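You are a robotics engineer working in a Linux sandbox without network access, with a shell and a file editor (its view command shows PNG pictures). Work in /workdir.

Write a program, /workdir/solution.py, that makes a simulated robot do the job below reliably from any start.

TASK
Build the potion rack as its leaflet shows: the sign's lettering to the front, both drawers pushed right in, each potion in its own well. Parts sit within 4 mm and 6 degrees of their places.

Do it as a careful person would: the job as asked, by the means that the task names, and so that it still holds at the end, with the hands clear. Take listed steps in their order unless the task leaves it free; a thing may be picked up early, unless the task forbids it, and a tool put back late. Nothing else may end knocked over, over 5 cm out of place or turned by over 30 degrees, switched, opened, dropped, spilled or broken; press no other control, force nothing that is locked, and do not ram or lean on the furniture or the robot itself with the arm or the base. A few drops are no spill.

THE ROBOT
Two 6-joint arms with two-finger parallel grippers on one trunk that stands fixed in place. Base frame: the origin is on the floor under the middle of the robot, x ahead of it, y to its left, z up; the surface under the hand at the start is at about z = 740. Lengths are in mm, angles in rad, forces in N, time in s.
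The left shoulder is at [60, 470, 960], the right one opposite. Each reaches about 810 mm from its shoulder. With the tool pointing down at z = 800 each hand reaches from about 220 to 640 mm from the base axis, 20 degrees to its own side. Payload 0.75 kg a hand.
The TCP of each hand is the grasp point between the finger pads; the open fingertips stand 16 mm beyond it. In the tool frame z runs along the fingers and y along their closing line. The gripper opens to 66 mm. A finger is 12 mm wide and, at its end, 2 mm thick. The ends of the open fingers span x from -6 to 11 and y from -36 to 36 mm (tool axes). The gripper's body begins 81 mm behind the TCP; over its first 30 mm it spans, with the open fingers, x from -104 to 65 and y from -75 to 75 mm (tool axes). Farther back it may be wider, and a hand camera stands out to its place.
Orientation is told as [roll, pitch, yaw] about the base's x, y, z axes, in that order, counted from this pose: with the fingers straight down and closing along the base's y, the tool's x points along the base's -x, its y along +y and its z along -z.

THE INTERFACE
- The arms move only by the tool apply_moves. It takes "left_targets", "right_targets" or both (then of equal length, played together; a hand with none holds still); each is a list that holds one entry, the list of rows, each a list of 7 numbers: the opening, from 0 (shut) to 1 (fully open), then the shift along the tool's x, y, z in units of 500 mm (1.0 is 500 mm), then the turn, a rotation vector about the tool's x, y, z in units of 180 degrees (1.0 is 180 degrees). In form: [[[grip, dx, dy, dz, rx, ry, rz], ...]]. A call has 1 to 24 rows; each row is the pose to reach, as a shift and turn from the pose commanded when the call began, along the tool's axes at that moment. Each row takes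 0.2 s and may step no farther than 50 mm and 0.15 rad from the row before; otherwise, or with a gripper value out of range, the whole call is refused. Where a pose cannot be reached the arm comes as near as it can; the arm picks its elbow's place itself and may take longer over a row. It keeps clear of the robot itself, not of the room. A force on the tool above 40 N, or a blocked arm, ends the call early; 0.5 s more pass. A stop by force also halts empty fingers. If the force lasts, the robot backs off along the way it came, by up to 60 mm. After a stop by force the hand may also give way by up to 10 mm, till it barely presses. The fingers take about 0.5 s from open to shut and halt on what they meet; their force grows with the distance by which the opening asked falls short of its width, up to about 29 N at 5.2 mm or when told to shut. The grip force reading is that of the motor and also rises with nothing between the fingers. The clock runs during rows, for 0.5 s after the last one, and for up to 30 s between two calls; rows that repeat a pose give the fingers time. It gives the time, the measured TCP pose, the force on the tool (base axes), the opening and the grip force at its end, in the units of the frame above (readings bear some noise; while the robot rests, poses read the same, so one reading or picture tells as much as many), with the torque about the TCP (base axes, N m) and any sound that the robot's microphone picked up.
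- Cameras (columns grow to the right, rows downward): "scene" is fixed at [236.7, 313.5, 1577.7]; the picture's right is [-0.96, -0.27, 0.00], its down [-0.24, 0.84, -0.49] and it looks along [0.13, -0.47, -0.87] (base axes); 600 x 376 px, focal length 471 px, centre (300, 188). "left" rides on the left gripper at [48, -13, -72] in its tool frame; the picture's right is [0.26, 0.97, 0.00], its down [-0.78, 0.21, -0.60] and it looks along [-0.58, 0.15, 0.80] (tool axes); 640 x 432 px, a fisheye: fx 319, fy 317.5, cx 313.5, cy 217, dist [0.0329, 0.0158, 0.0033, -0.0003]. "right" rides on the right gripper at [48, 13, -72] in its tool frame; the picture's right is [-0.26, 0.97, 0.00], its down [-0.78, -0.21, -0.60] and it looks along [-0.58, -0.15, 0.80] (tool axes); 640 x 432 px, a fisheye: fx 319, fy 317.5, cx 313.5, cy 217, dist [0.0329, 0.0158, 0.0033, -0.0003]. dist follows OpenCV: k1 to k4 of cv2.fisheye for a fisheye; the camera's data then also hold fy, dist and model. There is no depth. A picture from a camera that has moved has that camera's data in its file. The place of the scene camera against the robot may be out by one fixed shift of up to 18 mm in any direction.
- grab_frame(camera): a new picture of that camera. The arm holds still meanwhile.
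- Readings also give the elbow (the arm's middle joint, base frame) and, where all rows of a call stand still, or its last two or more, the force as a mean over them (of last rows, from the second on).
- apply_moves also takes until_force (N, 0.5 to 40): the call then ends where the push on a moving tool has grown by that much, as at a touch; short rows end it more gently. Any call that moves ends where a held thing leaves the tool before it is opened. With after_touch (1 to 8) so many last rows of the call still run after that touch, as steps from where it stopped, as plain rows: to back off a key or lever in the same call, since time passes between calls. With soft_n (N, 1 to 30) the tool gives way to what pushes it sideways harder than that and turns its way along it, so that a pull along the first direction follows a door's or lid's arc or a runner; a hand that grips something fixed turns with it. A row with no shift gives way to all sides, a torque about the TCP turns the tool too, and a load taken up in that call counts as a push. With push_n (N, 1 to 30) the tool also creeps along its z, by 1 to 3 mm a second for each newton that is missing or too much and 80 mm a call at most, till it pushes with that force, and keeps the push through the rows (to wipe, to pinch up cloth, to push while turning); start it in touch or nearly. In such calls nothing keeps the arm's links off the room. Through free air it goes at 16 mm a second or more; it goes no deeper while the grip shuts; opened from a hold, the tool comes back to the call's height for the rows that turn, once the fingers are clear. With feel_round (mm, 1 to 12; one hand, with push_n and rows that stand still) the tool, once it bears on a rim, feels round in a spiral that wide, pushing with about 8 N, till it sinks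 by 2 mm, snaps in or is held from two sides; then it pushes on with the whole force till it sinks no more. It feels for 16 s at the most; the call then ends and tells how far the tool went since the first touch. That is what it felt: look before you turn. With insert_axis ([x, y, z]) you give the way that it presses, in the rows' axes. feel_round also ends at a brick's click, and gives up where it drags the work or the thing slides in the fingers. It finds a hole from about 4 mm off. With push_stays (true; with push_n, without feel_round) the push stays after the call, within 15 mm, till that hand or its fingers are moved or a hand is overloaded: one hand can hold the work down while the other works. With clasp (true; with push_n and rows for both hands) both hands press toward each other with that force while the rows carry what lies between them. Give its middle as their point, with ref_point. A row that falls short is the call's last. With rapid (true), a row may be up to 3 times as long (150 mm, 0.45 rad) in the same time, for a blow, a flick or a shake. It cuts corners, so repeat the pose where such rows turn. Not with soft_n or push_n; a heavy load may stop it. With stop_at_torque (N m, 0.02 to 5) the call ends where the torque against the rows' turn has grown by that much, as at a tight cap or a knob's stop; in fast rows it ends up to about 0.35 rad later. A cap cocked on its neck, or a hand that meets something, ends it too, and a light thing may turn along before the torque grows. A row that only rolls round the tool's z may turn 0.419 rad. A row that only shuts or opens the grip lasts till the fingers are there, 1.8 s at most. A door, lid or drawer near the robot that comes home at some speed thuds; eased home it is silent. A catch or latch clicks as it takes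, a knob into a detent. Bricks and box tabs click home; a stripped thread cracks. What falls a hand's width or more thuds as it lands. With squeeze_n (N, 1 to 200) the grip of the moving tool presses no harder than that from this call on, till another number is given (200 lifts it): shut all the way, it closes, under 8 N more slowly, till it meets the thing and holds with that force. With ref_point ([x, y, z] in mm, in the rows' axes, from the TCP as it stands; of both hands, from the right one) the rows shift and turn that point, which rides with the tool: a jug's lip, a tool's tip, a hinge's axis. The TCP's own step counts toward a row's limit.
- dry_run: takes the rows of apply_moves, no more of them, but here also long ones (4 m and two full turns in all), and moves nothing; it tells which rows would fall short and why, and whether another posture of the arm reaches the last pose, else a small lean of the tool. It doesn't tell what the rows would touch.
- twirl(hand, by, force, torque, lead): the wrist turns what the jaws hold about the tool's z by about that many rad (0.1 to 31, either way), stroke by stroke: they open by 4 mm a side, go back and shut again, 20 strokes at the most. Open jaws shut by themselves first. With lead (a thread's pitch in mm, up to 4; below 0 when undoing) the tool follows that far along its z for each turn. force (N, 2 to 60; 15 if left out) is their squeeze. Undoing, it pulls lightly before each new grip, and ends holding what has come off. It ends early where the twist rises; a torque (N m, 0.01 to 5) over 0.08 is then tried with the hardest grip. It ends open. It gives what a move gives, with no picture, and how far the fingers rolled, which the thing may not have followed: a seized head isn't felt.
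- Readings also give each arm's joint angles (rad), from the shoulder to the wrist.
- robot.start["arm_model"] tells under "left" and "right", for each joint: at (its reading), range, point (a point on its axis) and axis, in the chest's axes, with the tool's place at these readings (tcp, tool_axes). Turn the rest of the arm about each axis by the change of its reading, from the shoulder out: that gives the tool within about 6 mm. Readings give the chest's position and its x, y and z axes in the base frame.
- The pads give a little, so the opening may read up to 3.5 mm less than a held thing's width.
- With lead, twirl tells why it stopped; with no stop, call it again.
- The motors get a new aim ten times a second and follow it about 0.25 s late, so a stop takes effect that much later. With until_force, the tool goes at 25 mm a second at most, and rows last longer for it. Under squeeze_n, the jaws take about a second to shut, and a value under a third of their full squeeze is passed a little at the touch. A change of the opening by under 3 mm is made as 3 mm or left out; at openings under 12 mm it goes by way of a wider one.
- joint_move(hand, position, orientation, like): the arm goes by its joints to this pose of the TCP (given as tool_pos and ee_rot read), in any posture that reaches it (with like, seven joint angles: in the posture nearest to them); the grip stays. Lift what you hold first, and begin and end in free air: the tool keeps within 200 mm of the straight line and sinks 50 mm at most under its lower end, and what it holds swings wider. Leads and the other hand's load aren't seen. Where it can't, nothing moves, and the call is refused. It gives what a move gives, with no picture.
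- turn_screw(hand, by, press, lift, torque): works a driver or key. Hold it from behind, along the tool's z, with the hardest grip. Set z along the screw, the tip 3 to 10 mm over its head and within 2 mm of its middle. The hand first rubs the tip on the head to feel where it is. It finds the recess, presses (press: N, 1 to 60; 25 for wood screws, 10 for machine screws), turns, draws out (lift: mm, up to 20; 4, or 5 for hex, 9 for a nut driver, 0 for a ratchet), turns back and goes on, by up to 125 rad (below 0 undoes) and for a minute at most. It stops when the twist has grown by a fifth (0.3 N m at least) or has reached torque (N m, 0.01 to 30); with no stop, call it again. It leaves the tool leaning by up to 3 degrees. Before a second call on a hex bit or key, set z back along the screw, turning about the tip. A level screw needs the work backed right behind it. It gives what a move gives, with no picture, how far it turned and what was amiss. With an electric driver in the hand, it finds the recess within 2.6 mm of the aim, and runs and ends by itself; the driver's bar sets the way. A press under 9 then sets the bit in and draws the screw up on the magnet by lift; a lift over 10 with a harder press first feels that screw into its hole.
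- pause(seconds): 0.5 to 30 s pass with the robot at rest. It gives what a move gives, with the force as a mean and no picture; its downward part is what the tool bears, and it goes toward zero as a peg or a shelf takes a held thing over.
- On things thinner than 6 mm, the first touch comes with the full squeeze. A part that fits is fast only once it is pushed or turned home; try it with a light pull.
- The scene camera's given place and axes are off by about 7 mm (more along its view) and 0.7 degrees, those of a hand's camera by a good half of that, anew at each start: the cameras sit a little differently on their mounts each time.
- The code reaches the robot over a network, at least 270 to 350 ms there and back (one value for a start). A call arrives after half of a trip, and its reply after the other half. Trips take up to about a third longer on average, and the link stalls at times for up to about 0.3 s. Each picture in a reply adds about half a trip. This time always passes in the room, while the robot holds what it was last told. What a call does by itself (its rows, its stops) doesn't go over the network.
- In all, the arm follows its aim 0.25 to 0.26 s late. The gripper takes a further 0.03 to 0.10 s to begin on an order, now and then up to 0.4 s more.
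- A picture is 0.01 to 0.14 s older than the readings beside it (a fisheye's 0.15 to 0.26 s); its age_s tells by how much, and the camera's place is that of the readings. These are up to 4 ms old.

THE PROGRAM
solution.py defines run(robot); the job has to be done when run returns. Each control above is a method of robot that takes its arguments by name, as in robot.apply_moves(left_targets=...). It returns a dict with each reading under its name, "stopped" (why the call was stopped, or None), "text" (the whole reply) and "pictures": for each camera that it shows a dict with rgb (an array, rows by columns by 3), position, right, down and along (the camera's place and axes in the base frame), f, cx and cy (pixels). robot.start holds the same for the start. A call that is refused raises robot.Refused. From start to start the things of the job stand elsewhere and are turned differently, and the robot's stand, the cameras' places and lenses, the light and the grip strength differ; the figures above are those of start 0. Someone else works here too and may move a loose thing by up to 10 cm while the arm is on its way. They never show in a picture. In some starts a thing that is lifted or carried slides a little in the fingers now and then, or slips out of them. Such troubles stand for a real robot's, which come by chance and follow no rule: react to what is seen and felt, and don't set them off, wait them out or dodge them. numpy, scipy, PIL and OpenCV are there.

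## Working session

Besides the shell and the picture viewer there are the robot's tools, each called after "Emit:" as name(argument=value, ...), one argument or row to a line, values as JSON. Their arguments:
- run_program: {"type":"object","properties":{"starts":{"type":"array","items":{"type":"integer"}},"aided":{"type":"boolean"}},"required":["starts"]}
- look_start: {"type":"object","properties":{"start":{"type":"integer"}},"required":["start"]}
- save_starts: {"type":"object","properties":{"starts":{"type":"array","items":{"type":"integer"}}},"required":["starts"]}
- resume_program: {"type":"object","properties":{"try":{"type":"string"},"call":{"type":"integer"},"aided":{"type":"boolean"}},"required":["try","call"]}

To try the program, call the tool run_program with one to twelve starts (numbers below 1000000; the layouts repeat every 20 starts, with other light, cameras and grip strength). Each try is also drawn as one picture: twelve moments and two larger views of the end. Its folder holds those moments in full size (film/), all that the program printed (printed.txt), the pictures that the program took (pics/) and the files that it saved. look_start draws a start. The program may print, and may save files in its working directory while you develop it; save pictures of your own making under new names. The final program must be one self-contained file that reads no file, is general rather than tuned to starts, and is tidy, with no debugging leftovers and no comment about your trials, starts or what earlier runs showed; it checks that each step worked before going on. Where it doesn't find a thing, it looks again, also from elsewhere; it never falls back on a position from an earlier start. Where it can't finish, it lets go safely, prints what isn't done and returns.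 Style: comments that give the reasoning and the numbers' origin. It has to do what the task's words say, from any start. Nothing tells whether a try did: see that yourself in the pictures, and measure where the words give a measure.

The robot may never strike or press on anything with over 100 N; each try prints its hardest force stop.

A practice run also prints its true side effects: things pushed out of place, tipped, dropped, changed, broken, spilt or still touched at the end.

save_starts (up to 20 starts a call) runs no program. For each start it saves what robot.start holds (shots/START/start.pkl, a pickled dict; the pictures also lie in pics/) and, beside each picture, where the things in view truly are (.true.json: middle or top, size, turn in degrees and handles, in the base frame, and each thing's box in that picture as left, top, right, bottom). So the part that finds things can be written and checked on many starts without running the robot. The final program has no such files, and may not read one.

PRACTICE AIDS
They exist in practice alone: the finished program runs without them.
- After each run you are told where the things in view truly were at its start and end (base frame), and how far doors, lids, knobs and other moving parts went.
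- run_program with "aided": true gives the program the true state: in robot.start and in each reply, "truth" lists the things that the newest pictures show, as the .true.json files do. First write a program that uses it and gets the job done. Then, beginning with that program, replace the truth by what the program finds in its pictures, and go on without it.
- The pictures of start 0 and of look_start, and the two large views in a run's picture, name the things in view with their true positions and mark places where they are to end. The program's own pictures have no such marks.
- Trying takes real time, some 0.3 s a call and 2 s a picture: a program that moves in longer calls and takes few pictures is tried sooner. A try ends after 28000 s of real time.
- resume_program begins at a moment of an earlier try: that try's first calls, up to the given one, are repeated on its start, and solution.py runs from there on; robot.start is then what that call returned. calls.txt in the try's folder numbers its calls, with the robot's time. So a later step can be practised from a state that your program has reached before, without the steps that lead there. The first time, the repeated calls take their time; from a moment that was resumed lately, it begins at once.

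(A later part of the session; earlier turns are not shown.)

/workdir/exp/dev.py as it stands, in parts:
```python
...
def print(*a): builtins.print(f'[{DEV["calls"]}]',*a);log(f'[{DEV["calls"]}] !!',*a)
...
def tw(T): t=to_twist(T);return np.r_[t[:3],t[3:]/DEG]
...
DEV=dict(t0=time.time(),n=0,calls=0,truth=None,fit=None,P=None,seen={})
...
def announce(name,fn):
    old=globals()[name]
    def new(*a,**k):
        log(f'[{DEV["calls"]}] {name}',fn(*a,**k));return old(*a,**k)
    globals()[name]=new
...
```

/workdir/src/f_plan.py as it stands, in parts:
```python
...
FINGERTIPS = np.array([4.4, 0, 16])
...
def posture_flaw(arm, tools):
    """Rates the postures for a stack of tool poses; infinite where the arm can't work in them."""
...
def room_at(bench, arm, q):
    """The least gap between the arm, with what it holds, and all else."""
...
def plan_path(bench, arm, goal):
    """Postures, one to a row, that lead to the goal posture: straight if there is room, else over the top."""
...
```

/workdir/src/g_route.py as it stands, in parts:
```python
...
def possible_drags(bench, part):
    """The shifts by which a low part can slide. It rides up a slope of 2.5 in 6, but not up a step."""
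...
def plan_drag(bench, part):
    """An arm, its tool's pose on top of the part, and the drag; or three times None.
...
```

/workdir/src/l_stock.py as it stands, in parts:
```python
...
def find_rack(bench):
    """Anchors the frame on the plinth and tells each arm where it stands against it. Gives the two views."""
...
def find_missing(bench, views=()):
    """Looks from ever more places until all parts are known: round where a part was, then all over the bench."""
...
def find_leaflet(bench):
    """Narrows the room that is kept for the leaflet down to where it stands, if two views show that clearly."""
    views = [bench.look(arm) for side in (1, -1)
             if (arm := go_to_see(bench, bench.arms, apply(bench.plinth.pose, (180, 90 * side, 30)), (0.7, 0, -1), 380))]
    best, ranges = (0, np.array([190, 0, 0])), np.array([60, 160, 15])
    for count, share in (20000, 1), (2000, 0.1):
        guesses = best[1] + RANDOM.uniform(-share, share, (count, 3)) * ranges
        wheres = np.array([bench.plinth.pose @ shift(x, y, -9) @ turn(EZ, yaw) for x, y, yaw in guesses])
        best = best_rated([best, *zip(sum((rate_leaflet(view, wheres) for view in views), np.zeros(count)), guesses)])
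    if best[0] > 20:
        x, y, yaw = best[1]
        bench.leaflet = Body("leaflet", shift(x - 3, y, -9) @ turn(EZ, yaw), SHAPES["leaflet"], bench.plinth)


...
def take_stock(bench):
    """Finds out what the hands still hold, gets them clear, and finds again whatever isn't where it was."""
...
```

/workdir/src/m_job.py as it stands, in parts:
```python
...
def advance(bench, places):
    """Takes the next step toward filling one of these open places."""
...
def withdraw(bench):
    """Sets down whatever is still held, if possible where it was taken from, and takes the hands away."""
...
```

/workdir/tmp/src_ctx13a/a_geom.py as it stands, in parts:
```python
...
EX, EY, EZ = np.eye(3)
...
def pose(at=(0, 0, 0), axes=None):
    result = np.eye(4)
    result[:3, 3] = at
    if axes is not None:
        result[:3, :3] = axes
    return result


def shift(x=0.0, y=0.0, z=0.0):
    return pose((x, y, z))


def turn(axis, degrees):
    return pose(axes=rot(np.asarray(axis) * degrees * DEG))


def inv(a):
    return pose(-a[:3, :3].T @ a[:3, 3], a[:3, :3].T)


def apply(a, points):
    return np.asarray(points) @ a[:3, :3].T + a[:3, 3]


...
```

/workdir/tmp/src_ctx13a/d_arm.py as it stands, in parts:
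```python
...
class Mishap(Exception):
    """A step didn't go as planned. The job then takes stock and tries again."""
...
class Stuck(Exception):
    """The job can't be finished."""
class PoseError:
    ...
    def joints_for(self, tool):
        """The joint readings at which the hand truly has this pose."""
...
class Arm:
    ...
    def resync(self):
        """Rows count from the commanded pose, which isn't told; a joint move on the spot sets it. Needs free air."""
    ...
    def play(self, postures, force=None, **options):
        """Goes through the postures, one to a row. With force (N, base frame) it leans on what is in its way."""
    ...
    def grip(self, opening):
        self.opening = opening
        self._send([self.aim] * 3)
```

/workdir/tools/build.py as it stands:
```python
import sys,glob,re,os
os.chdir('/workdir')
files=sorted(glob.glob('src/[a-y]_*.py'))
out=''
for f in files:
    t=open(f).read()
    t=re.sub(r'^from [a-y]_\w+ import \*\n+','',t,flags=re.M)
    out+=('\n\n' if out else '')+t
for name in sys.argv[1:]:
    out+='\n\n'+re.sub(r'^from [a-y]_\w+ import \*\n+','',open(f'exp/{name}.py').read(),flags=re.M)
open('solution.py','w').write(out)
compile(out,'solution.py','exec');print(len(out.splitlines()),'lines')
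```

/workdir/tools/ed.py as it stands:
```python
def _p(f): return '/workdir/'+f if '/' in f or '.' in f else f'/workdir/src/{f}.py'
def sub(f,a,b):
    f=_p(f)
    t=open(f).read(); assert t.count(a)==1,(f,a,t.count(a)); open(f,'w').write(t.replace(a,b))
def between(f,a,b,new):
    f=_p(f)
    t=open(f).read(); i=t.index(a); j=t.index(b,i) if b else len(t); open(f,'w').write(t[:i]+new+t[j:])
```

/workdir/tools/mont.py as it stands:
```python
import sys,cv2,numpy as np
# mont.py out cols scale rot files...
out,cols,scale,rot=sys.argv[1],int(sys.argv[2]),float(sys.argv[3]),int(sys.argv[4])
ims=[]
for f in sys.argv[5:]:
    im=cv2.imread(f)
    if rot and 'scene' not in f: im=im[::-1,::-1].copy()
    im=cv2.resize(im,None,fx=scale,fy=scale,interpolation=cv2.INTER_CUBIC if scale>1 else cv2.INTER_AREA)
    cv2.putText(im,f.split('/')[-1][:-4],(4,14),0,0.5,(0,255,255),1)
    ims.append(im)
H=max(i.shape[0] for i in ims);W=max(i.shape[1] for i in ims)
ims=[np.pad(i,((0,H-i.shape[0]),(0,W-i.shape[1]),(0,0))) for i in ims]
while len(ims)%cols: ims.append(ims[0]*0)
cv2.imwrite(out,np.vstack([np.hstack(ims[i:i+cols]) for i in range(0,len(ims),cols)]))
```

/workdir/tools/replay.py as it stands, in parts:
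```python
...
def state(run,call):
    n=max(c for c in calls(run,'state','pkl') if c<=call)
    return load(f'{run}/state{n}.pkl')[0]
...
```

Emit:
run_program(
  starts=[406,412,408,417,409],
  aided=true,
)

```text
start 406: the program ran to its end; ended at 64 s after 15 calls; force stops 0; side effects: none; picture: runs/044_start406/film.png
truly, at the start (base frame, mm): stepped side middle [618.0, 276.0, 831.0], turned 0.0 degrees; bottle tread middle [478.0, 245.0, 756.0], turned -90.0 degrees; herb drawer middle [522.0, -151.0, 766.0], turned -80.0 degrees; stepped side middle [558.0, 264.0, 831.0], turned -180.0 degrees; bottle tread middle [397.0, 217.0, 756.0], turned 98.0 degrees; herb drawer middle [522.0, -248.0, 766.0], turned -105.0 degrees; drawer divider middle [588.0, 168.0, 773.0], turned -90.0 degrees; potions sign middle [621.0, -202.0, 769.0], turned -90.0 degrees; red potion middle [428.0, -227.0, 774.0], turned -90.0 degrees; yellow potion middle [411.0, -115.0, 774.0], turned 18.0 degrees; blue potion middle [418.0, -268.0, 774.0], turned -179.0 degrees; green potion middle [403.0, -171.0, 774.0], turned -90.0 degrees; potion rack plinth middle [528.0, 20.0, 764.0], turned -90.0 degrees; potion rack board middle [503.0, 20.0, 750.0], turned -90.0 degrees
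truly, at the end (base frame, mm): stepped side middle [618.0, 276.0, 831.0], turned 0.0 degrees; bottle tread middle [478.0, 245.0, 756.0], turned -90.0 degrees; herb drawer middle [522.0, -151.0, 766.0], turned -80.0 degrees; stepped side middle [558.0, 264.0, 831.0], turned -180.0 degrees; bottle tread middle [397.0, 217.0, 756.0], turned 98.0 degrees; herb drawer middle [522.0, -248.0, 766.0], turned -105.0 degrees; drawer divider middle [588.0, 168.0, 773.0], turned -90.0 degrees; potions sign middle [621.0, -202.0, 769.0], turned -90.0 degrees; red potion middle [428.0, -227.0, 774.0], turned -90.0 degrees; yellow potion middle [411.0, -115.0, 774.0], turned 18.0 degrees; blue potion middle [418.0, -268.0, 774.0], turned -179.0 degrees; green potion middle [403.0, -171.0, 774.0], turned -90.0 degrees; tea towel middle [648.0, -453.0, 760.0], its own corners [[641.0, -586.0, 741.0], [707.0, -471.0, 742.0], [591.0, -348.0, 741.0], [620.0, -538.0, 759.0]], 23% lying open
[14] est [200.4 -45.3   6.2] true [199.  -45.1   6. ]
[14] the rack is built
[15] real 60 s

start 412: the program ran to its end; ended at 63 s after 15 calls; force stops 0; side effects: none; picture: runs/044_start412/film.png
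truly, at the start (base frame, mm): stepped side middle [518.0, 176.0, 831.0], turned 0.0 degrees; bottle tread middle [396.0, 115.0, 756.0], turned -104.0 degrees; herb drawer middle [422.0, -251.0, 766.0], turned -80.0 degrees; stepped side middle [458.0, 164.0, 831.0], turned -180.0 degrees; bottle tread middle [302.0, 164.0, 756.0], turned 76.0 degrees; herb drawer middle [422.0, -348.0, 766.0], turned -105.0 degrees; drawer divider middle [488.0, 68.0, 773.0], turned -90.0 degrees; potions sign middle [521.0, -302.0, 769.0], turned -90.0 degrees; red potion middle [328.0, -327.0, 774.0], turned -90.0 degrees; yellow potion middle [328.0, -215.0, 774.0], turned -90.0 degrees; blue potion middle [303.0, -383.0, 774.0], turned -90.0 degrees; green potion middle [303.0, -271.0, 774.0], turned -90.0 degrees; potion rack plinth middle [428.0, -80.0, 764.0], turned -90.0 degrees; potion rack board middle [403.0, -80.0, 750.0], turned -90.0 degrees
truly, at the end (base frame, mm): stepped side middle [518.0, 176.0, 831.0], turned 0.0 degrees; bottle tread middle [396.0, 115.0, 756.0], turned -104.0 degrees; herb drawer middle [422.0, -251.0, 766.0], turned -80.0 degrees; stepped side middle [458.0, 164.0, 831.0], turned -180.0 degrees; bottle tread middle [302.0, 164.0, 756.0], turned 76.0 degrees; herb drawer middle [422.0, -348.0, 766.0], turned -105.0 degrees; drawer divider middle [488.0, 68.0, 773.0], turned -90.0 degrees; potions sign middle [521.0, -302.0, 769.0], turned -90.0 degrees; red potion middle [328.0, -327.0, 774.0], turned -90.0 degrees; yellow potion middle [328.0, -215.0, 774.0], turned -90.0 degrees; blue potion middle [303.0, -383.0, 774.0], turned -90.0 degrees; green potion middle [303.0, -271.0, 774.0], turned -90.0 degrees; tea towel middle [548.0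, -553.0, 760.0], its own corners [[541.0, -686.0, 741.0], [607.0, -571.0, 742.0], [491.0, -448.0, 741.0], [520.0, -638.0, 759.0]], 23% lying open
[14] est [194.  119.6  -7.9] true [193.4 121.4  -8. ]
[14] the rack is built
[15] real 60 s

start 408: the program ran to its end; ended at 47 s after 13 calls; force stops 0; side effects: none; picture: runs/044_start408/film.png
truly, at the start (base frame, mm): stepped side middle [568.0, 126.0, 831.0], turned 0.0 degrees; bottle tread middle [428.0, 95.0, 756.0], turned -90.0 degrees; herb drawer middle [472.0, -301.0, 766.0], turned -80.0 degrees; stepped side middle [508.0, 114.0, 831.0], turned -180.0 degrees; bottle tread middle [317.0, 101.0, 756.0], turned -98.0 degrees; herb drawer middle [472.0, -398.0, 766.0], turned -105.0 degrees; drawer divider middle [538.0, 18.0, 773.0], turned -90.0 degrees; potions sign middle [571.0, -352.0, 769.0], turned -90.0 degrees; red potion middle [378.0, -377.0, 774.0], turned -90.0 degrees; yellow potion middle [397.0, -289.0, 774.0], turned 88.0 degrees; blue potion middle [353.0, -433.0, 774.0], turned -90.0 degrees; green potion middle [353.0, -321.0, 774.0], turned -90.0 degrees; potion rack plinth middle [478.0, -130.0, 764.0], turned -90.0 degrees; potion rack board middle [453.0, -130.0, 750.0], turned -90.0 degrees
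truly, at the end (base frame, mm): stepped side middle [568.0, 126.0, 831.0], turned 0.0 degrees; bottle tread middle [428.0, 95.0, 756.0], turned -90.0 degrees; herb drawer middle [472.0, -301.0, 766.0], turned -80.0 degrees; stepped side middle [508.0, 114.0, 831.0], turned -180.0 degrees; bottle tread middle [317.0, 101.0, 756.0], turned -98.0 degrees; herb drawer middle [472.0, -398.0, 766.0], turned -105.0 degrees; drawer divider middle [538.0, 18.0, 773.0], turned -90.0 degrees; potions sign middle [571.0, -352.0, 769.0], turned -90.0 degrees; red potion middle [378.0, -377.0, 774.0], turned -90.0 degrees; yellow potion middle [397.0, -289.0, 774.0], turned 88.0 degrees; blue potion middle [353.0, -433.0, 774.0], turned -90.0 degrees; green potion middle [353.0, -321.0, 774.0], turned -90.0 degrees; tea towel middle [598.0, -603.0, 760.0], its own corners [[592.0, -735.0, 741.0], [658.0, -621.0, 742.0], [541.0, -498.0, 741.0], [571.0, -687.0, 759.0]], 23% lying open
[12] est [208.2   5.3   1.3] true [206.5   6.3   1. ]
[12] the rack is built
[13] real 49 s

start 417: the program ran to its end; ended at 66 s after 15 calls; force stops 0; side effects: none; picture: runs/044_start417/film.png
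truly, at the start (base frame, mm): stepped side middle [518.0, 226.0, 831.0], turned 0.0 degrees; bottle tread middle [378.0, 195.0, 756.0], turned -90.0 degrees; herb drawer middle [422.0, -201.0, 766.0], turned -80.0 degrees; stepped side middle [458.0, 214.0, 831.0], turned -180.0 degrees; bottle tread middle [300.0, 195.0, 756.0], turned -90.0 degrees; herb drawer middle [410.0, -319.0, 766.0], turned 37.0 degrees; drawer divider middle [488.0, 118.0, 773.0], turned -90.0 degrees; potions sign middle [521.0, -252.0, 769.0], turned -90.0 degrees; red potion middle [328.0, -277.0, 774.0], turned -90.0 degrees; yellow potion middle [328.0, -165.0, 774.0], turned -90.0 degrees; blue potion middle [307.0, -348.0, 774.0], turned 12.0 degrees; green potion middle [303.0, -221.0, 774.0], turned -90.0 degrees; potion rack plinth middle [428.0, -30.0, 764.0], turned -90.0 degrees; potion rack board middle [403.0, -30.0, 750.0], turned -90.0 degrees; potion rack leaflet middle [723.0, 13.0, 873.0], turned -84.0 degrees
truly, at the end (base frame, mm): stepped side middle [518.0, 226.0, 831.0], turned 0.0 degrees; bottle tread middle [378.0, 195.0, 756.0], turned -90.0 degrees; herb drawer middle [422.0, -201.0, 766.0], turned -80.0 degrees; stepped side middle [458.0, 214.0, 831.0], turned -180.0 degrees; bottle tread middle [300.0, 195.0, 756.0], turned -90.0 degrees; herb drawer middle [410.0, -319.0, 766.0], turned 37.0 degrees; drawer divider middle [488.0, 118.0, 773.0], turned -90.0 degrees; potions sign middle [521.0, -252.0, 769.0], turned -90.0 degrees; red potion middle [328.0, -277.0, 774.0], turned -90.0 degrees; yellow potion middle [328.0, -165.0, 774.0], turned -90.0 degrees; blue potion middle [307.0, -348.0, 774.0], turned 12.0 degrees; green potion middle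 [303.0, -221.0, 774.0], turned -90.0 degrees; tea towel middle [548.0, -503.0, 760.0], its own corners [[542.0, -635.0, 741.0], [608.0, -521.0, 742.0], [491.0, -398.0, 741.0], [521.0, -587.0, 759.0]], 23% lying open
[14] est [200.3  33.1   6.1] true [199.   32.9   6. ]
[14] the rack is built
[15] real 60 s

start 409: the program ran to its end; ended at 65 s after 16 calls; force stops 0; side effects: none; picture: runs/044_start409/film.png
truly, at the start (base frame, mm): stepped side middle [568.0, 326.0, 831.0], turned 0.0 degrees; bottle tread middle [422.0, 339.0, 756.0], turned 101.0 degrees; herb drawer middle [468.0, -84.0, 766.0], turned 97.0 degrees; stepped side middle [508.0, 314.0, 831.0], turned -180.0 degrees; bottle tread middle [324.0, 251.0, 756.0], turned 79.0 degrees; herb drawer middle [472.0, -198.0, 766.0], turned -105.0 degrees; drawer divider middle [538.0, 218.0, 773.0], turned -90.0 degrees; potions sign middle [571.0, -152.0, 769.0], turned -90.0 degrees; red potion middle [378.0, -177.0, 774.0], turned -90.0 degrees; yellow potion middle [392.0, -80.0, 774.0], turned -134.0 degrees; blue potion middle [353.0, -233.0, 774.0], turned -90.0 degrees; green potion middle [353.0, -121.0, 774.0], turned -90.0 degrees; potion rack plinth middle [478.0, 70.0, 764.0], turned -90.0 degrees; potion rack board middle [453.0, 70.0, 750.0], turned -90.0 degrees; potion rack leaflet middle [728.0, 136.0, 873.0], turned -87.0 degrees
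truly, at the end (base frame, mm): stepped side middle [568.0, 326.0, 831.0], turned 0.0 degrees; bottle tread middle [422.0, 339.0, 756.0], turned 101.0 degrees; herb drawer middle [468.0, -84.0, 766.0], turned 97.0 degrees; stepped side middle [508.0, 314.0, 831.0], turned -180.0 degrees; bottle tread middle [324.0, 251.0, 756.0], turned 79.0 degrees; herb drawer middle [472.0, -198.0, 766.0], turned -105.0 degrees; drawer divider middle [538.0, 218.0, 773.0], turned -90.0 degrees; potions sign middle [571.0, -152.0, 769.0], turned -90.0 degrees; red potion middle [378.0, -177.0, 774.0], turned -90.0 degrees; yellow potion middle [392.0, -80.0, 774.0], turned -134.0 degrees; blue potion middle [353.0, -233.0, 774.0], turned -90.0 degrees; green potion middle [353.0, -121.0, 774.0], turned -90.0 degrees; tea towel middle [598.0, -403.0, 760.0], its own corners [[591.0, -536.0, 741.0], [657.0, -421.0, 742.0], [541.0, -298.0, 741.0], [570.0, -488.0, 759.0]], 23% lying open
[15] est [154.9  60.1   3.1] true [153.6  60.9   3. ]
[15] the rack is built
[16] real 57 s
```

```bash
cd /workdir && grep score runs/044_*/log.txt | awk '{print $2}' | tr '\n' ' '; ./py - <<'E'
from ed import *
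sub('l_stock','shift(x - 3, y, -9)','shift(x - 6, y, -9)')
E
cat > exp/back.py <<'E'
DROPS=collections.Counter({'sign':2,'divider':1})
AREA={'sign':((105,122),(-230,-60),(15,70)),'divider':((85,120),(90,170),(20,50)),'side':((95,120),(120,300),(20,30))}
_travel=travel
def travel(b,arm,tool):
    part=arm.held
    if 'rng' not in DEV: DEV['rng']=np.random.default_rng(int(abs(sum(b.robot.start['left_tool_pos'])*1000)))
    r=DEV['rng']
    if part and DROPS[part.name]>0 and part.pose[2,2]>0.9 and arm.grasp.width<10:
        arm.resync()
        for _ in range(60):
            W=b.plinth.pose@shift(*[r.uniform(*a) for a in AREA[part.name]])@turn(EZ,r.normal(0,6))@turn(EY,8*(part.name=='sign'))@pose(axes=part.pose[:3,:3])
            T=W@inv(part.local)
            if posture_flaw(arm,T[None])[0]<np.inf and room_at(b,arm,arm.error.joints_for(T))>4 and (path:=plan_path(b,arm,arm.error.joints_for(T))):
                DROPS[part.name]-=1;arm.trim[:]=0
                arm.play(path);print('DROP',part.name,'at',tw(inv(b.plinth.pose)@part.pose))
                arm.grip(min(arm.grasp.width+14,66))
                raise Mishap('dropped')
    return _travel(b,arm,tool)
announce('find_leaflet',lambda b:'')
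def build(bench,steps):
    find_missing(bench,find_rack(bench))
    for step in steps[:2]+steps[4:5]:
        turns=0
        while places:=[p for p in step if not p.part]:
            turns+=1
            try:
                if turns>30: raise Stuck('too many')
                take_stock(bench);advance(bench,places)
            except Mishap as e:
                print(e)
            except Stuck as e:
                print('SKIP',places[0].title,e);withdraw(bench);bench.missing.clear();bench.vain_efforts=0;break
E
./py tools/build.py dev back
```

```text
16.249249017588742 28.062281469785443 16.449730940508616 28.511706363225464 27.601292893899227 18.263755456725022 28.308450242124387 19.178893115019562 31.06348402712353 18.696129662759844 31.771888207673303 18.71274430886341 23.130432005358433 11.331985006360178 23.31495597164151 11.725199840706932 24.392534057825014 15.23806919125101 26.93883150427454 16.033940659238816 3005 lines
```

Emit:
run_program(
  starts=[421,432,448,437],
  aided=true,
)

```text
start 421: the program ran to its end; ended at 2862 s after 660 calls; force stops 0; side effects: none; picture: runs/045_start421/film.png
truly, at the start (base frame, mm): stepped side middle [568.0, 176.0, 831.0], turned 0.0 degrees; bottle tread middle [428.0, 145.0, 756.0], turned -90.0 degrees; herb drawer middle [472.0, -251.0, 766.0], turned -80.0 degrees; stepped side middle [508.0, 164.0, 831.0], turned -180.0 degrees; bottle tread middle [342.0, 14.0, 756.0], turned 81.0 degrees; herb drawer middle [461.0, -357.0, 766.0], turned -30.0 degrees; drawer divider middle [538.0, 68.0, 773.0], turned -90.0 degrees; potions sign middle [571.0, -302.0, 769.0], turned -90.0 degrees; red potion middle [378.0, -327.0, 774.0], turned -90.0 degrees; yellow potion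 middle [378.0, -215.0, 774.0], turned -90.0 degrees; blue potion middle [340.0, -399.0, 774.0], turned -157.0 degrees; green potion middle [356.0, -261.0, 774.0], turned 135.0 degrees; potion rack plinth middle [478.0, -80.0, 764.0], turned -90.0 degrees; potion rack board middle [453.0, -80.0, 750.0], turned -90.0 degrees; potion rack leaflet middle [778.0, -145.0, 873.0], turned -103.0 degrees
truly, at the end (base frame, mm): stepped side middle [438.0, -128.0, 837.0], turned -95.0 degrees; bottle tread middle [409.0, 168.0, 756.0], turned -95.0 degrees; herb drawer middle [418.0, -231.0, 766.0], turned -85.0 degrees; stepped side middle [450.0, 4.0, 837.0], turned -95.0 degrees; bottle tread middle [312.0, 45.0, 756.0], turned 76.0 degrees; herb drawer middle [398.0, -336.0, 766.0], turned -36.0 degrees; drawer divider middle [425.0, -60.0, 780.0], turned 85.0 degrees; potions sign middle [565.0, -304.0, 743.0], turned -96.0 degrees; red potion middle [318.0, -298.0, 774.0], turned -95.0 degrees; yellow potion middle [327.0, -186.0, 774.0], turned -95.0 degrees; blue potion middle [273.0, -366.0, 774.0], turned -162.0 degrees; green potion middle [302.0, -230.0, 774.0], turned 130.0 degrees; potion rack board middle [412.0, -58.0, 750.0], turned -95.0 degrees; potion rack plinth middle [438.0, -61.0, 764.0], turned -95.0 degrees; tea towel middle [598.0, -553.0, 760.0], its own corners [[592.0, -685.0, 741.0], [658.0, -571.0, 742.0], [541.0, -448.0, 741.0], [571.0, -637.0, 759.0]], 23% lying open
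[125] DROP divider at [ 89.7 110.8  23.4   0.1   0.6  -1.5]
[126] dropped
[127] the divider has slipped out
[220] DROP sign at [ 115.4 -225.9   47.6   -0.9   11.6    9.7]
[221] dropped
[222] the sign has slipped out
[339] the fingers missed the sign
[413] the fingers missed the sign
[554] can't find the sign
[660] CAP
[660] real 2420 s

start 432: the program ran to its end; ended at 1181 s after 400 calls; force stops 0; side effects: none; picture: runs/045_start432/film.png
truly, at the start (base frame, mm): stepped side middle [518.0, 176.0, 831.0], turned 0.0 degrees; bottle tread middle [396.0, 115.0, 756.0], turned -104.0 degrees; herb drawer middle [422.0, -251.0, 766.0], turned -80.0 degrees; stepped side middle [458.0, 164.0, 831.0], turned -180.0 degrees; bottle tread middle [302.0, 164.0, 756.0], turned 76.0 degrees; herb drawer middle [422.0, -348.0, 766.0], turned -105.0 degrees; drawer divider middle [488.0, 68.0, 773.0], turned -90.0 degrees; potions sign middle [521.0, -302.0, 769.0], turned -90.0 degrees; red potion middle [328.0, -327.0, 774.0], turned -90.0 degrees; yellow potion middle [328.0, -215.0, 774.0], turned -90.0 degrees; blue potion middle [303.0, -383.0, 774.0], turned -90.0 degrees; green potion middle [303.0, -271.0, 774.0], turned -90.0 degrees; potion rack plinth middle [428.0, -80.0, 764.0], turned -90.0 degrees; potion rack board middle [403.0, -80.0, 750.0], turned -90.0 degrees; potion rack leaflet middle [717.0, 28.0, 873.0], turned -98.0 degrees
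truly, at the end (base frame, mm): stepped side middle [434.0, -147.0, 837.0], turned -90.0 degrees; bottle tread middle [396.0, 115.0, 756.0], turned -104.0 degrees; herb drawer middle [422.0, -251.0, 766.0], turned -80.0 degrees; stepped side middle [433.0, -15.0, 837.0], turned -90.0 degrees; bottle tread middle [302.0, 164.0, 756.0], turned 76.0 degrees; herb drawer middle [422.0, -349.0, 766.0], turned -105.0 degrees; drawer divider middle [414.0, -81.0, 780.0], turned 90.0 degrees; potions sign middle [477.0, -80.0, 919.0], turned -90.0 degrees; red potion middle [328.0, -327.0, 774.0], turned -90.0 degrees; yellow potion middle [328.0, -215.0, 774.0], turned -90.0 degrees; blue potion middle [303.0, -383.0, 774.0], turned -90.0 degrees; green potion middle [303.0, -271.0, 774.0], turned -90.0 degrees; tea towel middle [548.0, -553.0, 760.0], its own corners [[541.0, -686.0, 741.0], [607.0, -571.0, 742.0], [491.0, -448.0, 741.0], [520.0, -638.0, 759.0]], 23% lying open
[112] DROP divider at [ 87.4 163.3  29.8   1.4   0.2   4.1]
[113] dropped
[114] the divider has slipped out
[178] the divider isn't where it was
[238] the sign isn't where it was
[241] DROP sign at [103.4 -70.1  27.2  -2.7   9.9   5.7]
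[242] dropped
[243] the sign has slipped out
[399] the rack is built
[400] real 808 s

start 448: the program ran to its end; ended at 1486 s after 572 calls; force stops 0; side effects: none; picture: runs/045_start448/film.png
truly, at the start (base frame, mm): stepped side middle [568.0, 126.0, 831.0], turned 0.0 degrees; bottle tread middle [428.0, 95.0, 756.0], turned -90.0 degrees; herb drawer middle [472.0, -301.0, 766.0], turned -80.0 degrees; stepped side middle [508.0, 114.0, 831.0], turned -180.0 degrees; bottle tread middle [317.0, 101.0, 756.0], turned -98.0 degrees; herb drawer middle [472.0, -398.0, 766.0], turned -105.0 degrees; drawer divider middle [538.0, 18.0, 773.0], turned -90.0 degrees; potions sign middle [571.0, -352.0, 769.0], turned -90.0 degrees; red potion middle [378.0, -377.0, 774.0], turned -90.0 degrees; yellow potion middle [397.0, -289.0, 774.0], turned 88.0 degrees; blue potion middle [353.0, -433.0, 774.0], turned -90.0 degrees; green potion middle [353.0, -321.0, 774.0], turned -90.0 degrees; potion rack plinth middle [478.0, -130.0, 764.0], turned -90.0 degrees; potion rack board middle [453.0, -130.0, 750.0], turned -90.0 degrees; potion rack leaflet middle [781.0, -122.0, 873.0], turned -89.0 degrees
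truly, at the end (base frame, mm): stepped side middle [475.0, -68.0, 837.0], turned -92.0 degrees; bottle tread middle [423.0, 92.0, 756.0], turned -91.0 degrees; herb drawer middle [456.0, -305.0, 766.0], turned -81.0 degrees; stepped side middle [471.0, -200.0, 837.0], turned -92.0 degrees; bottle tread middle [312.0, 101.0, 756.0], turned -100.0 degrees; herb drawer middle [454.0, -402.0, 766.0], turned -106.0 degrees; drawer divider middle [455.0, -133.0, 780.0], turned 88.0 degrees; potions sign middle [517.0, -135.0, 919.0], turned -92.0 degrees; red potion middle [361.0, -379.0, 774.0], turned -91.0 degrees; yellow potion middle [382.0, -291.0, 774.0], turned 87.0 degrees; blue potion middle [334.0, -434.0, 774.0], turned -91.0 degrees; green potion middle [337.0, -322.0, 774.0], turned -91.0 degrees; tea towel middle [598.0, -603.0, 760.0], its own corners [[592.0, -735.0, 741.0], [658.0, -621.0, 742.0], [541.0, -498.0, 741.0], [571.0, -687.0, 759.0]], 23% lying open
[151] DROP divider at [111.2 161.5  37.8   1.1   0.7   4.5]
[152] dropped
[153] the divider has slipped out
[249] DROP sign at [ 114.1 -143.5   47.1   -2.7    9.2    8.9]
[250] dropped
[251] the sign has slipped out
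[293] things have moved, so the grasp of the sign has to be planned anew
[362] DROP sign at [ 113.6 -211.8   38.6   -4.5    6.7   -2.1]
[363] dropped
[364] the sign has slipped out
[471] the right arm has stopped in row 7 (right hand): the held thing left the tool; the commanded pose is now the measured one
[472] the sign has slipped out
[571] the rack is built
[572] real 1089 s

start 437: the program ran to its end; ended at 1436 s after 575 calls; force stops 0; side effects: none; picture: runs/045_start437/film.png
truly, at the start (base frame, mm): stepped side middle [518.0, 226.0, 831.0], turned 0.0 degrees; bottle tread middle [378.0, 195.0, 756.0], turned -90.0 degrees; herb drawer middle [422.0, -201.0, 766.0], turned -80.0 degrees; stepped side middle [458.0, 214.0, 831.0], turned -180.0 degrees; bottle tread middle [300.0, 195.0, 756.0], turned -90.0 degrees; herb drawer middle [410.0, -319.0, 766.0], turned 37.0 degrees; drawer divider middle [488.0, 118.0, 773.0], turned -90.0 degrees; potions sign middle [521.0, -252.0, 769.0], turned -90.0 degrees; red potion middle [328.0, -277.0, 774.0], turned -90.0 degrees; yellow potion middle [328.0, -165.0, 774.0], turned -90.0 degrees; blue potion middle [307.0, -348.0, 774.0], turned 12.0 degrees; green potion middle [303.0, -221.0, 774.0], turned -90.0 degrees; potion rack plinth middle [428.0, -30.0, 764.0], turned -90.0 degrees; potion rack board middle [403.0, -30.0, 750.0], turned -90.0 degrees; potion rack leaflet middle [723.0, 13.0, 873.0], turned -84.0 degrees
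truly, at the end (base frame, mm): stepped side middle [436.0, -97.0, 837.0], turned -89.0 degrees; bottle tread middle [380.0, 193.0, 756.0], turned -88.0 degrees; herb drawer middle [425.0, -202.0, 766.0], turned -79.0 degrees; stepped side middle [435.0, 35.0, 837.0], turned -89.0 degrees; bottle tread middle [300.0, 193.0, 756.0], turned -89.0 degrees; herb drawer middle [414.0, -320.0, 766.0], turned 38.0 degrees; drawer divider middle [417.0, -32.0, 780.0], turned 91.0 degrees; potions sign middle [479.0, -31.0, 919.0], turned -89.0 degrees; red potion middle [332.0, -279.0, 774.0], turned -90.0 degrees; yellow potion middle [331.0, -167.0, 774.0], turned -89.0 degrees; blue potion middle [311.0, -350.0, 774.0], turned 13.0 degrees; green potion middle [307.0, -223.0, 774.0], turned -89.0 degrees; tea towel middle [548.0, -503.0, 760.0], its own corners [[541.0, -636.0, 741.0], [607.0, -521.0, 742.0], [491.0, -398.0, 741.0], [520.0, -588.0, 759.0]], 23% lying open
[19] the left arm has stopped in row 6 (left hand): the held thing left the tool; the commanded pose is now the measured one
[20] the side has slipped out
[167] DROP divider at [ 84.6 146.9  38.6   1.5   1.4  -2.6]
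[168] dropped
[169] the divider has slipped out
[193] the left arm has stopped in row 6 (left hand): the held thing left the tool; the commanded pose is now the measured one
[194] the divider has slipped out
[261]     seating divider -> False [-5.6  6.4 27.6 -2.5 13.2  0.7]
[277]     seating divider -> False [-4.6  5.4 28.6  3.5  3.4  0.3]
[279] the divider has slid in the fingers
[305]     seating divider -> False [ -1.4  -1.7  23.4  -0.6 -10.3   0.2]
[307] the divider has slid in the fingers
[339]     seating divider -> False [  3.   -2.8  24.6   0.4 -13.5   1.4]
[341] the divider has slid in the fingers
[395] DROP sign at [ 101.5 -103.7   15.6   -0.    11.6   -6. ]
[396] dropped
[400] DROP sign at [104.2 -94.3  56.8  -3.2  22.1  -7.6]
[401] dropped
[402] the sign has slipped out
[426] the fingers missed the sign
[504] the fingers missed the sign
[513] the sign isn't where it was
[574] the rack is built
[575] real 979 s
```

```bash
cd /workdir; grep -E "^\[|STOPPED|SHORT|SOUND" runs/045_start421/log.txt | sed -n '/DROP sign/,$p' | grep -vE "travel|park|go_to_see" | cut -c1-150 | head -60; grep -E "sign=" runs/045_start421/log.txt | cut -c1-190 | awk '{print $1,$2,$3}{}' | tr '\n' ' ' | cut -c1-600
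```

```text
[220] !! DROP sign at [ 115.4 -225.9   47.6   -0.9   11.6    9.7]
[221] !! dropped
[222] !! the sign has slipped out
[223] find_missing ['sign']
[229] find_leaflet 
[236] awkward_pickup sign
[236] drag_clear sign
[236] awkward_pickup sign
[236] awkward_pickup sign
[236] awkward_pickup sign
[236] awkward_pickup sign
[236] awkward_pickup sign
[236] awkward_pickup sign
[236] awkward_pickup sign
[236] awkward_pickup sign
[236] awkward_pickup sign
[250] find_missing ['sign']
[258] find_leaflet 
[265] awkward_pickup sign
[265] drag_clear sign
[265] awkward_pickup sign
[265] awkward_pickup sign
[265] awkward_pickup sign
[265] awkward_pickup sign
[265] awkward_pickup sign
[265] awkward_pickup sign
[265] awkward_pickup sign
[265] awkward_pickup sign
[265] awkward_pickup sign
[265] awkward_pickup sign
[265] awkward_pickup sign
[265] awkward_pickup sign
[265] awkward_pickup sign
[279] find_missing ['sign']
[289] find_leaflet 
[296] awkward_pickup sign
[296] drag_clear sign
[310] find_missing ['sign']
[318] find_leaflet 
[324] pick_up sign R 9.3 p[ -4 -42 19] z[ -0 -3 -10] cam[-0 10 -3] str587
[339] !! the fingers missed the sign
[339] find_leaflet 
[346] awkward_pickup sign
[346] drag_clear sign
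[346] awkward_pickup sign
[346] awkward_pickup sign
[346] awkward_pickup sign
[346] awkward_pickup sign
[359] find_missing ['sign']
[367] find_leaflet 
[373] awkward_pickup sign
[373] drag_clear sign
[373] awkward_pickup sign
[387] find_missing ['sign']
[395] find_leaflet 
[401] pick_up sign R 9.1 p[-4 0 20] z[ -0 -0 -10] cam[ 1 -10  0] str587
[413] !! the fingers missed the sign
[413] find_leaflet 
[420] awkward_pickup sign
[420] drag_clear sign
look210 r marks=74,0.96 look213 r marks=74,0.97 look219 r marks=35,1.00 look238 r marks=65,0.97 look267 r marks=11,1.00 look298 r marks=258,0.94 look326 r marks=22,1.00 look330 r marks=11,1.00 look348 r marks=5,1.00 look375 r marks=5,1.00 look403 r marks=131,0.96 look407 r marks=108,0.96 look422 r marks=234,0.95 look453 r marks=10,1.00 look482 r marks=14,0.93 
```

```bash
cd /workdir && sed -n '/^\[223\]/,/^\[420\]/p' runs/045_start421/log.txt | grep -E "sign=|found|drag_clear|regain|Search|find " | cut -c1-200 | sed 's/hand\[[^]]*\]//' | head -50; sed -n '84,130p' exp/dev.py | cut -c1-220
```

```text
[236] drag_clear sign
   look238 r marks=65,0.97  sign=192,0.97 at[ 120.2 -223.6    5.2   -3.8  105.5    4.7] err[ 0.4 -0.8 -0.2]
[265] drag_clear sign
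   look267 r marks=11,1.00  sign=177,1.00 at[ 117.2 -224.6    6.9   -0.6  108.6    0.7] err[ 1.1 -0.3  0.5]
[296] drag_clear sign
   look298 r marks=258,0.94  sign=164,0.98 at[ 111.2 -225.3   10.8    1.1  115.    -2.1] err[1.3 0.  0.3]
   look326 r marks=22,1.00  sign=93,1.00 at[ 106.5 -225.     3.9    1.7   91.6   -1.6] err[ 0.4 -0.8  0.3]
   look330 r marks=11,1.00  sign=91,0.91 at[ 106.5 -225.5    3.2    1.5   91.2   -1.5] err[ 0.5 -1.1 -0.2]
[346] drag_clear sign
   look348 r marks=5,1.00  sign=152,1.00 at[ 103.9 -226.3    3.    -0.    91.6   -0.7] err[-0.1 -1.4 -0.6]
[373] drag_clear sign
   look375 r marks=5,1.00  sign=139,1.00 at[ 103.2 -226.9    4.3   -0.1   92.6    0.1] err[ 0.2 -0.8  0.4]
   look403 r marks=131,0.96  sign=141,0.99 at[ 104.1 -226.9    3.9   -0.2   92.4   -0.1] err[-1.  -0.9  0.1]
   look407 r marks=108,0.96  sign=150,0.93 at[ 104.1 -226.7    3.6   -0.2   92.1   -0. ] err[-0.9 -0.7 -0.1]
announce('hand_over',lambda b,p,g,t,m:f'{p.name} {m[:3,3]} {desc(t,m)}')
announce('put_down',lambda b,a,s:tw(s))
announce('push_drawer',lambda b,d,pl:pl.title)
announce('find_missing',lambda b,v=():[p.name for p in b.missing])
announce('settle_in',lambda p,pl:f'{pl.title} {tw(inv(pl.plinth.pose@pl.local)@p.pose)}')
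announce('awkward_pickup',lambda b,p,*a:p.name)
announce('drag_clear',lambda b,p:p.name)
announce('lay_aside',lambda b,a:a.held.name)
announce('inspect',lambda b,pl:'')
announce('find_in_hand',lambda b,a:a.held.name)
_refit=refit
def refit(part,views,bodies,doubt,strays,count):
    t=time.time();a=part.pose;r=_refit(part,views,bodies,doubt,strays,count)
    if count>4: log(f'   refit {part.name} {len(views)} views %d,%.2f moved{tw(inv(a)@part.pose)}{terr(DEV["bench"],part)} {time.time()-t:.0f}s'%r)
    return r
after(Bench,'view',lambda self,r,*a,**k:DEV.update(bench=self))
_seek=seek
def seek(b,s,p,*a):
    t=time.time();r=_seek(b,s,p,*a);log(f'   seek {p.name} {a} {r} {tw(inv(b.plinth.pose)@p.pose) if r else ""}{terr(b,p) if r else ""} {time.time()-t:.0f}s');return r
seek.__name__='seek'
_sits=sits
def sits(p,pl):
    r=_sits(p,pl);o=tw(inv(pl.plinth.pose@pl.local)@p.pose)
    if np.abs(o[:3]).max()<15: log('   sits',pl.title,r,o)
    return r
after(Fit,'run',lambda self,r,**k:DEV.update(last=self))
class Pk(pickle.Pickler):
    def persistent_id(s,o):
        if isinstance(o,(Spy,View)): return ('robot',0)
        if isinstance(o,Shape):
            for k,v in {**SHAPES,**FINGER_SHAPES}.items():
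                if v is o: return ('shape',k)
    def reducer_override(s,o):
        if isinstance(o,type) and o.__module__==Bench.__module__ and o.__name__ in globals(): return eval,('__import__("builtins").CLASSES["%s"]'%o.__name__,)
        return NotImplemented
builtins.CLASSES=globals()
def checkpoint(b):
    with open(f'state{DEV["calls"]}.pkl','wb') as f: Pk(f).dump((b,DEV['calls'],DEV['P']))
def restore(robot,path):
    class Up(pickle.Unpickler):
        def persistent_load(s,p): return robot if p[0]=='robot' else {**SHAPES,**FINGER_SHAPES}[p[1]]
    b,DEV['calls'],DEV['P']=Up(open(path,'rb')).load()
    b.astray=getattr(b,'astray',False);b.vain_efforts=0
    steps=leaflet_steps(b.plinth);places={p.title:p for s in steps for p in s}
    for p in b.parts:
        if p.place: p.place=places[p.place.title];p.place.part=p
    return b,steps
```

```bash
cd /workdir && ls runs/045_start421/state*.pkl | tr '\n' ' ' | sed 's#runs/045_start421/##g'; cat tools/off.py | head -12; cat > tmp/d1.py <<'E'
from replay import *
import sys,time
for c in map(int,sys.argv[2:]):
    b=state(sys.argv[1],c);p=[p for p in b.parts+b.missing if p.name=='sign'][0]
    C=apply(inv(b.plinth.pose)@p.pose,p.shape.corners)
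    print(c,'range',C.min(0).round(),C.max(0).round(),'leaflet',b.leaflet.local[:2,3],'shoulder err',b.arms[1].error.state[12:15].round())
    print('  possible',[d.round().astype(int).tolist() for d in possible_drags(b,p)])
    a,t,d=plan_drag(b,p);print('  plan',d,t is not None and (apply(inv(b.plinth.pose)@t,FINGERTIPS).round(),t[:3,2].round(1)))
E
./py tmp/d1.py runs/045_start421 236 346 373; grep -E "seek sign" runs/045_start421/log.txt | sed -n '1,40p' | cut -c1-120 | awk 'NR%2==0' | head -16
```

```text
state109.pkl state111.pkl state126.pkl state160.pkl state179.pkl state206.pkl state208.pkl state221.pkl state245.pkl state274.pkl state305.pkl state339.pkl state355.pkl state382.pkl state413.pkl state429.pkl state45.pkl state458.pkl state47.pkl state490.pkl state554.pkl state76.pkl state8.pkl import sys; sys.path.insert(0,'/workdir/src')
import glob,importlib,os
mod=os.path.basename(sorted(glob.glob('/workdir/src/[a-y]_*.py'))[-1])[:-3]
exec(f'from {mod} import *')
import pickle,json,time
np.set_printoptions(precision=1,suppress=True,linewidth=200)
KIND={'stepped side':'side','drawer divider':'divider','bottle tread':'tread','herb drawer':'drawer','potions sign':'sign'}
def truthpose(t): return shift(t['centre'][0],t['centre'][1],t['foot_top_z'][0])@turn(EZ,t['yaw']+90)
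def tw(T): t=to_twist(T);return np.r_[t[:3],t[3:]/DEG]
def alltruth(st):
    th={}
    for c in ['scene','left','right']:
236 range [  98. -314.   46.] [ 138. -139.   86.] leaflet [204.8 -45.6] shoulder err [ 17. -13.   2.]
  possible []
  plan None False
346 range [ 104. -314.   -1.] [ 147. -138.    6.] leaflet [206. -44.] shoulder err [ 18. -13.   3.]
  possible [[12, 0, 0], [10, 6, 0], [6, 10, 0], [15, 26, 0], [0, 12, 0], [0, 30, 0], [0, 60, 0], [0, 120, 0], [0, -12, 0], [0, -30, 0], [6, -10, 0], [15, -26, 0], [10, -6, 0]]
  plan [12.  0.  0.] (array([ 122., -226.,    6.]), array([ 0.,  0., -1.]))
373 range [ 103. -326.   -2.] [ 143. -150.    7.] leaflet [203.8 -44.3] shoulder err [ 18. -13.   3.]
  possible [[12, 0, 0], [10, 6, 0], [6, 10, 0], [15, 26, 0], [0, 12, 0], [0, 30, 0], [0, 60, 0], [0, 120, 0], [0, -12, 0], [6, -10, 0], [10, -6, 0]]
  plan [ -0. -12.   0.] (array([ 118., -238.,    6.]), array([ 0.1, -0.1, -1. ]))
   seek sign (True, 170) True [ 121.  -223.4    5.1   -3.6  105.2    4.9] err[ 1.2 -0.5 -0.1] 8s
   seek sign (True, 170) True [ 116.6 -224.7    7.    -0.6  108.7    0.6] err[ 0.6 -0.5  0.6] 7s
   seek sign (True, 170) True [ 110.8 -225.9   11.8    1.2  114.4   -2.1] err[ 1.  -0.6  1.6] 8s
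   seek sign (True, 170) True [ 104.7 -225.3    8.1    1.4   92.3   -2.3] err[-1.3 -1.1  4.3] 7s
   seek sign (True, 170) True [ 103.  -226.8    3.6    0.    91.5    0.2] err[ 0.  -0.7  0.1] 12s
   seek sign (True, 170) True [ 104.  -226.7    3.6    0.1   91.6    0.2] err[-1.  -0.7  0. ] 7s
   seek sign (True, 170) True [ 104.  -232.5    5.3   -0.2   92.1   -0.1] err[3.  0.7 1.6] 8s
   seek sign (True, 170) True [ 108.8 -232.2   12.4    0.2  116.6   -0.4] err[2.7 0.9 0.4] 6s
   seek sign (True, 170) True [  72.1 -239.4   15.4    5.3   93.9   -6.1] err[-56.6  -6.   20.1] 6s
   seek sign (True, 170) False  11s
   seek sign (True, 1000) False  22s
   seek sign (True, 35) False  13s
   seek sign (True, 1000) False  24s
   seek sign (True, 35) False  14s
   seek sign (True, 1000) False  22s
   seek sign (True, 1000) True [ 119.5 -206.6   11.4    1.2   93.1    1.8] err[-6.1 25.2 16.4] 22s
```

```bash
cd /workdir && ls runs/045_start421/fit0{45,46,48,49,50}*.jpg | tr '\n' ' ' | sed 's#runs/045_start421/##g'; ./py tools/mont.py tmp/m.png 3 0.45 0 runs/045_start421/fit0{403,407,453,482}.jpg $(ls runs/045_start421/fit049*.jpg | tail -2)
```

```text
fit0451.jpg fit0453.jpg fit0463.jpg fit0467.jpg fit0469.jpg fit0480.jpg fit0482.jpg fit0494.jpg fit0498.jpg fit0500.jpg fit0502.jpg fit0505.jpg fit0508.jpg 
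```

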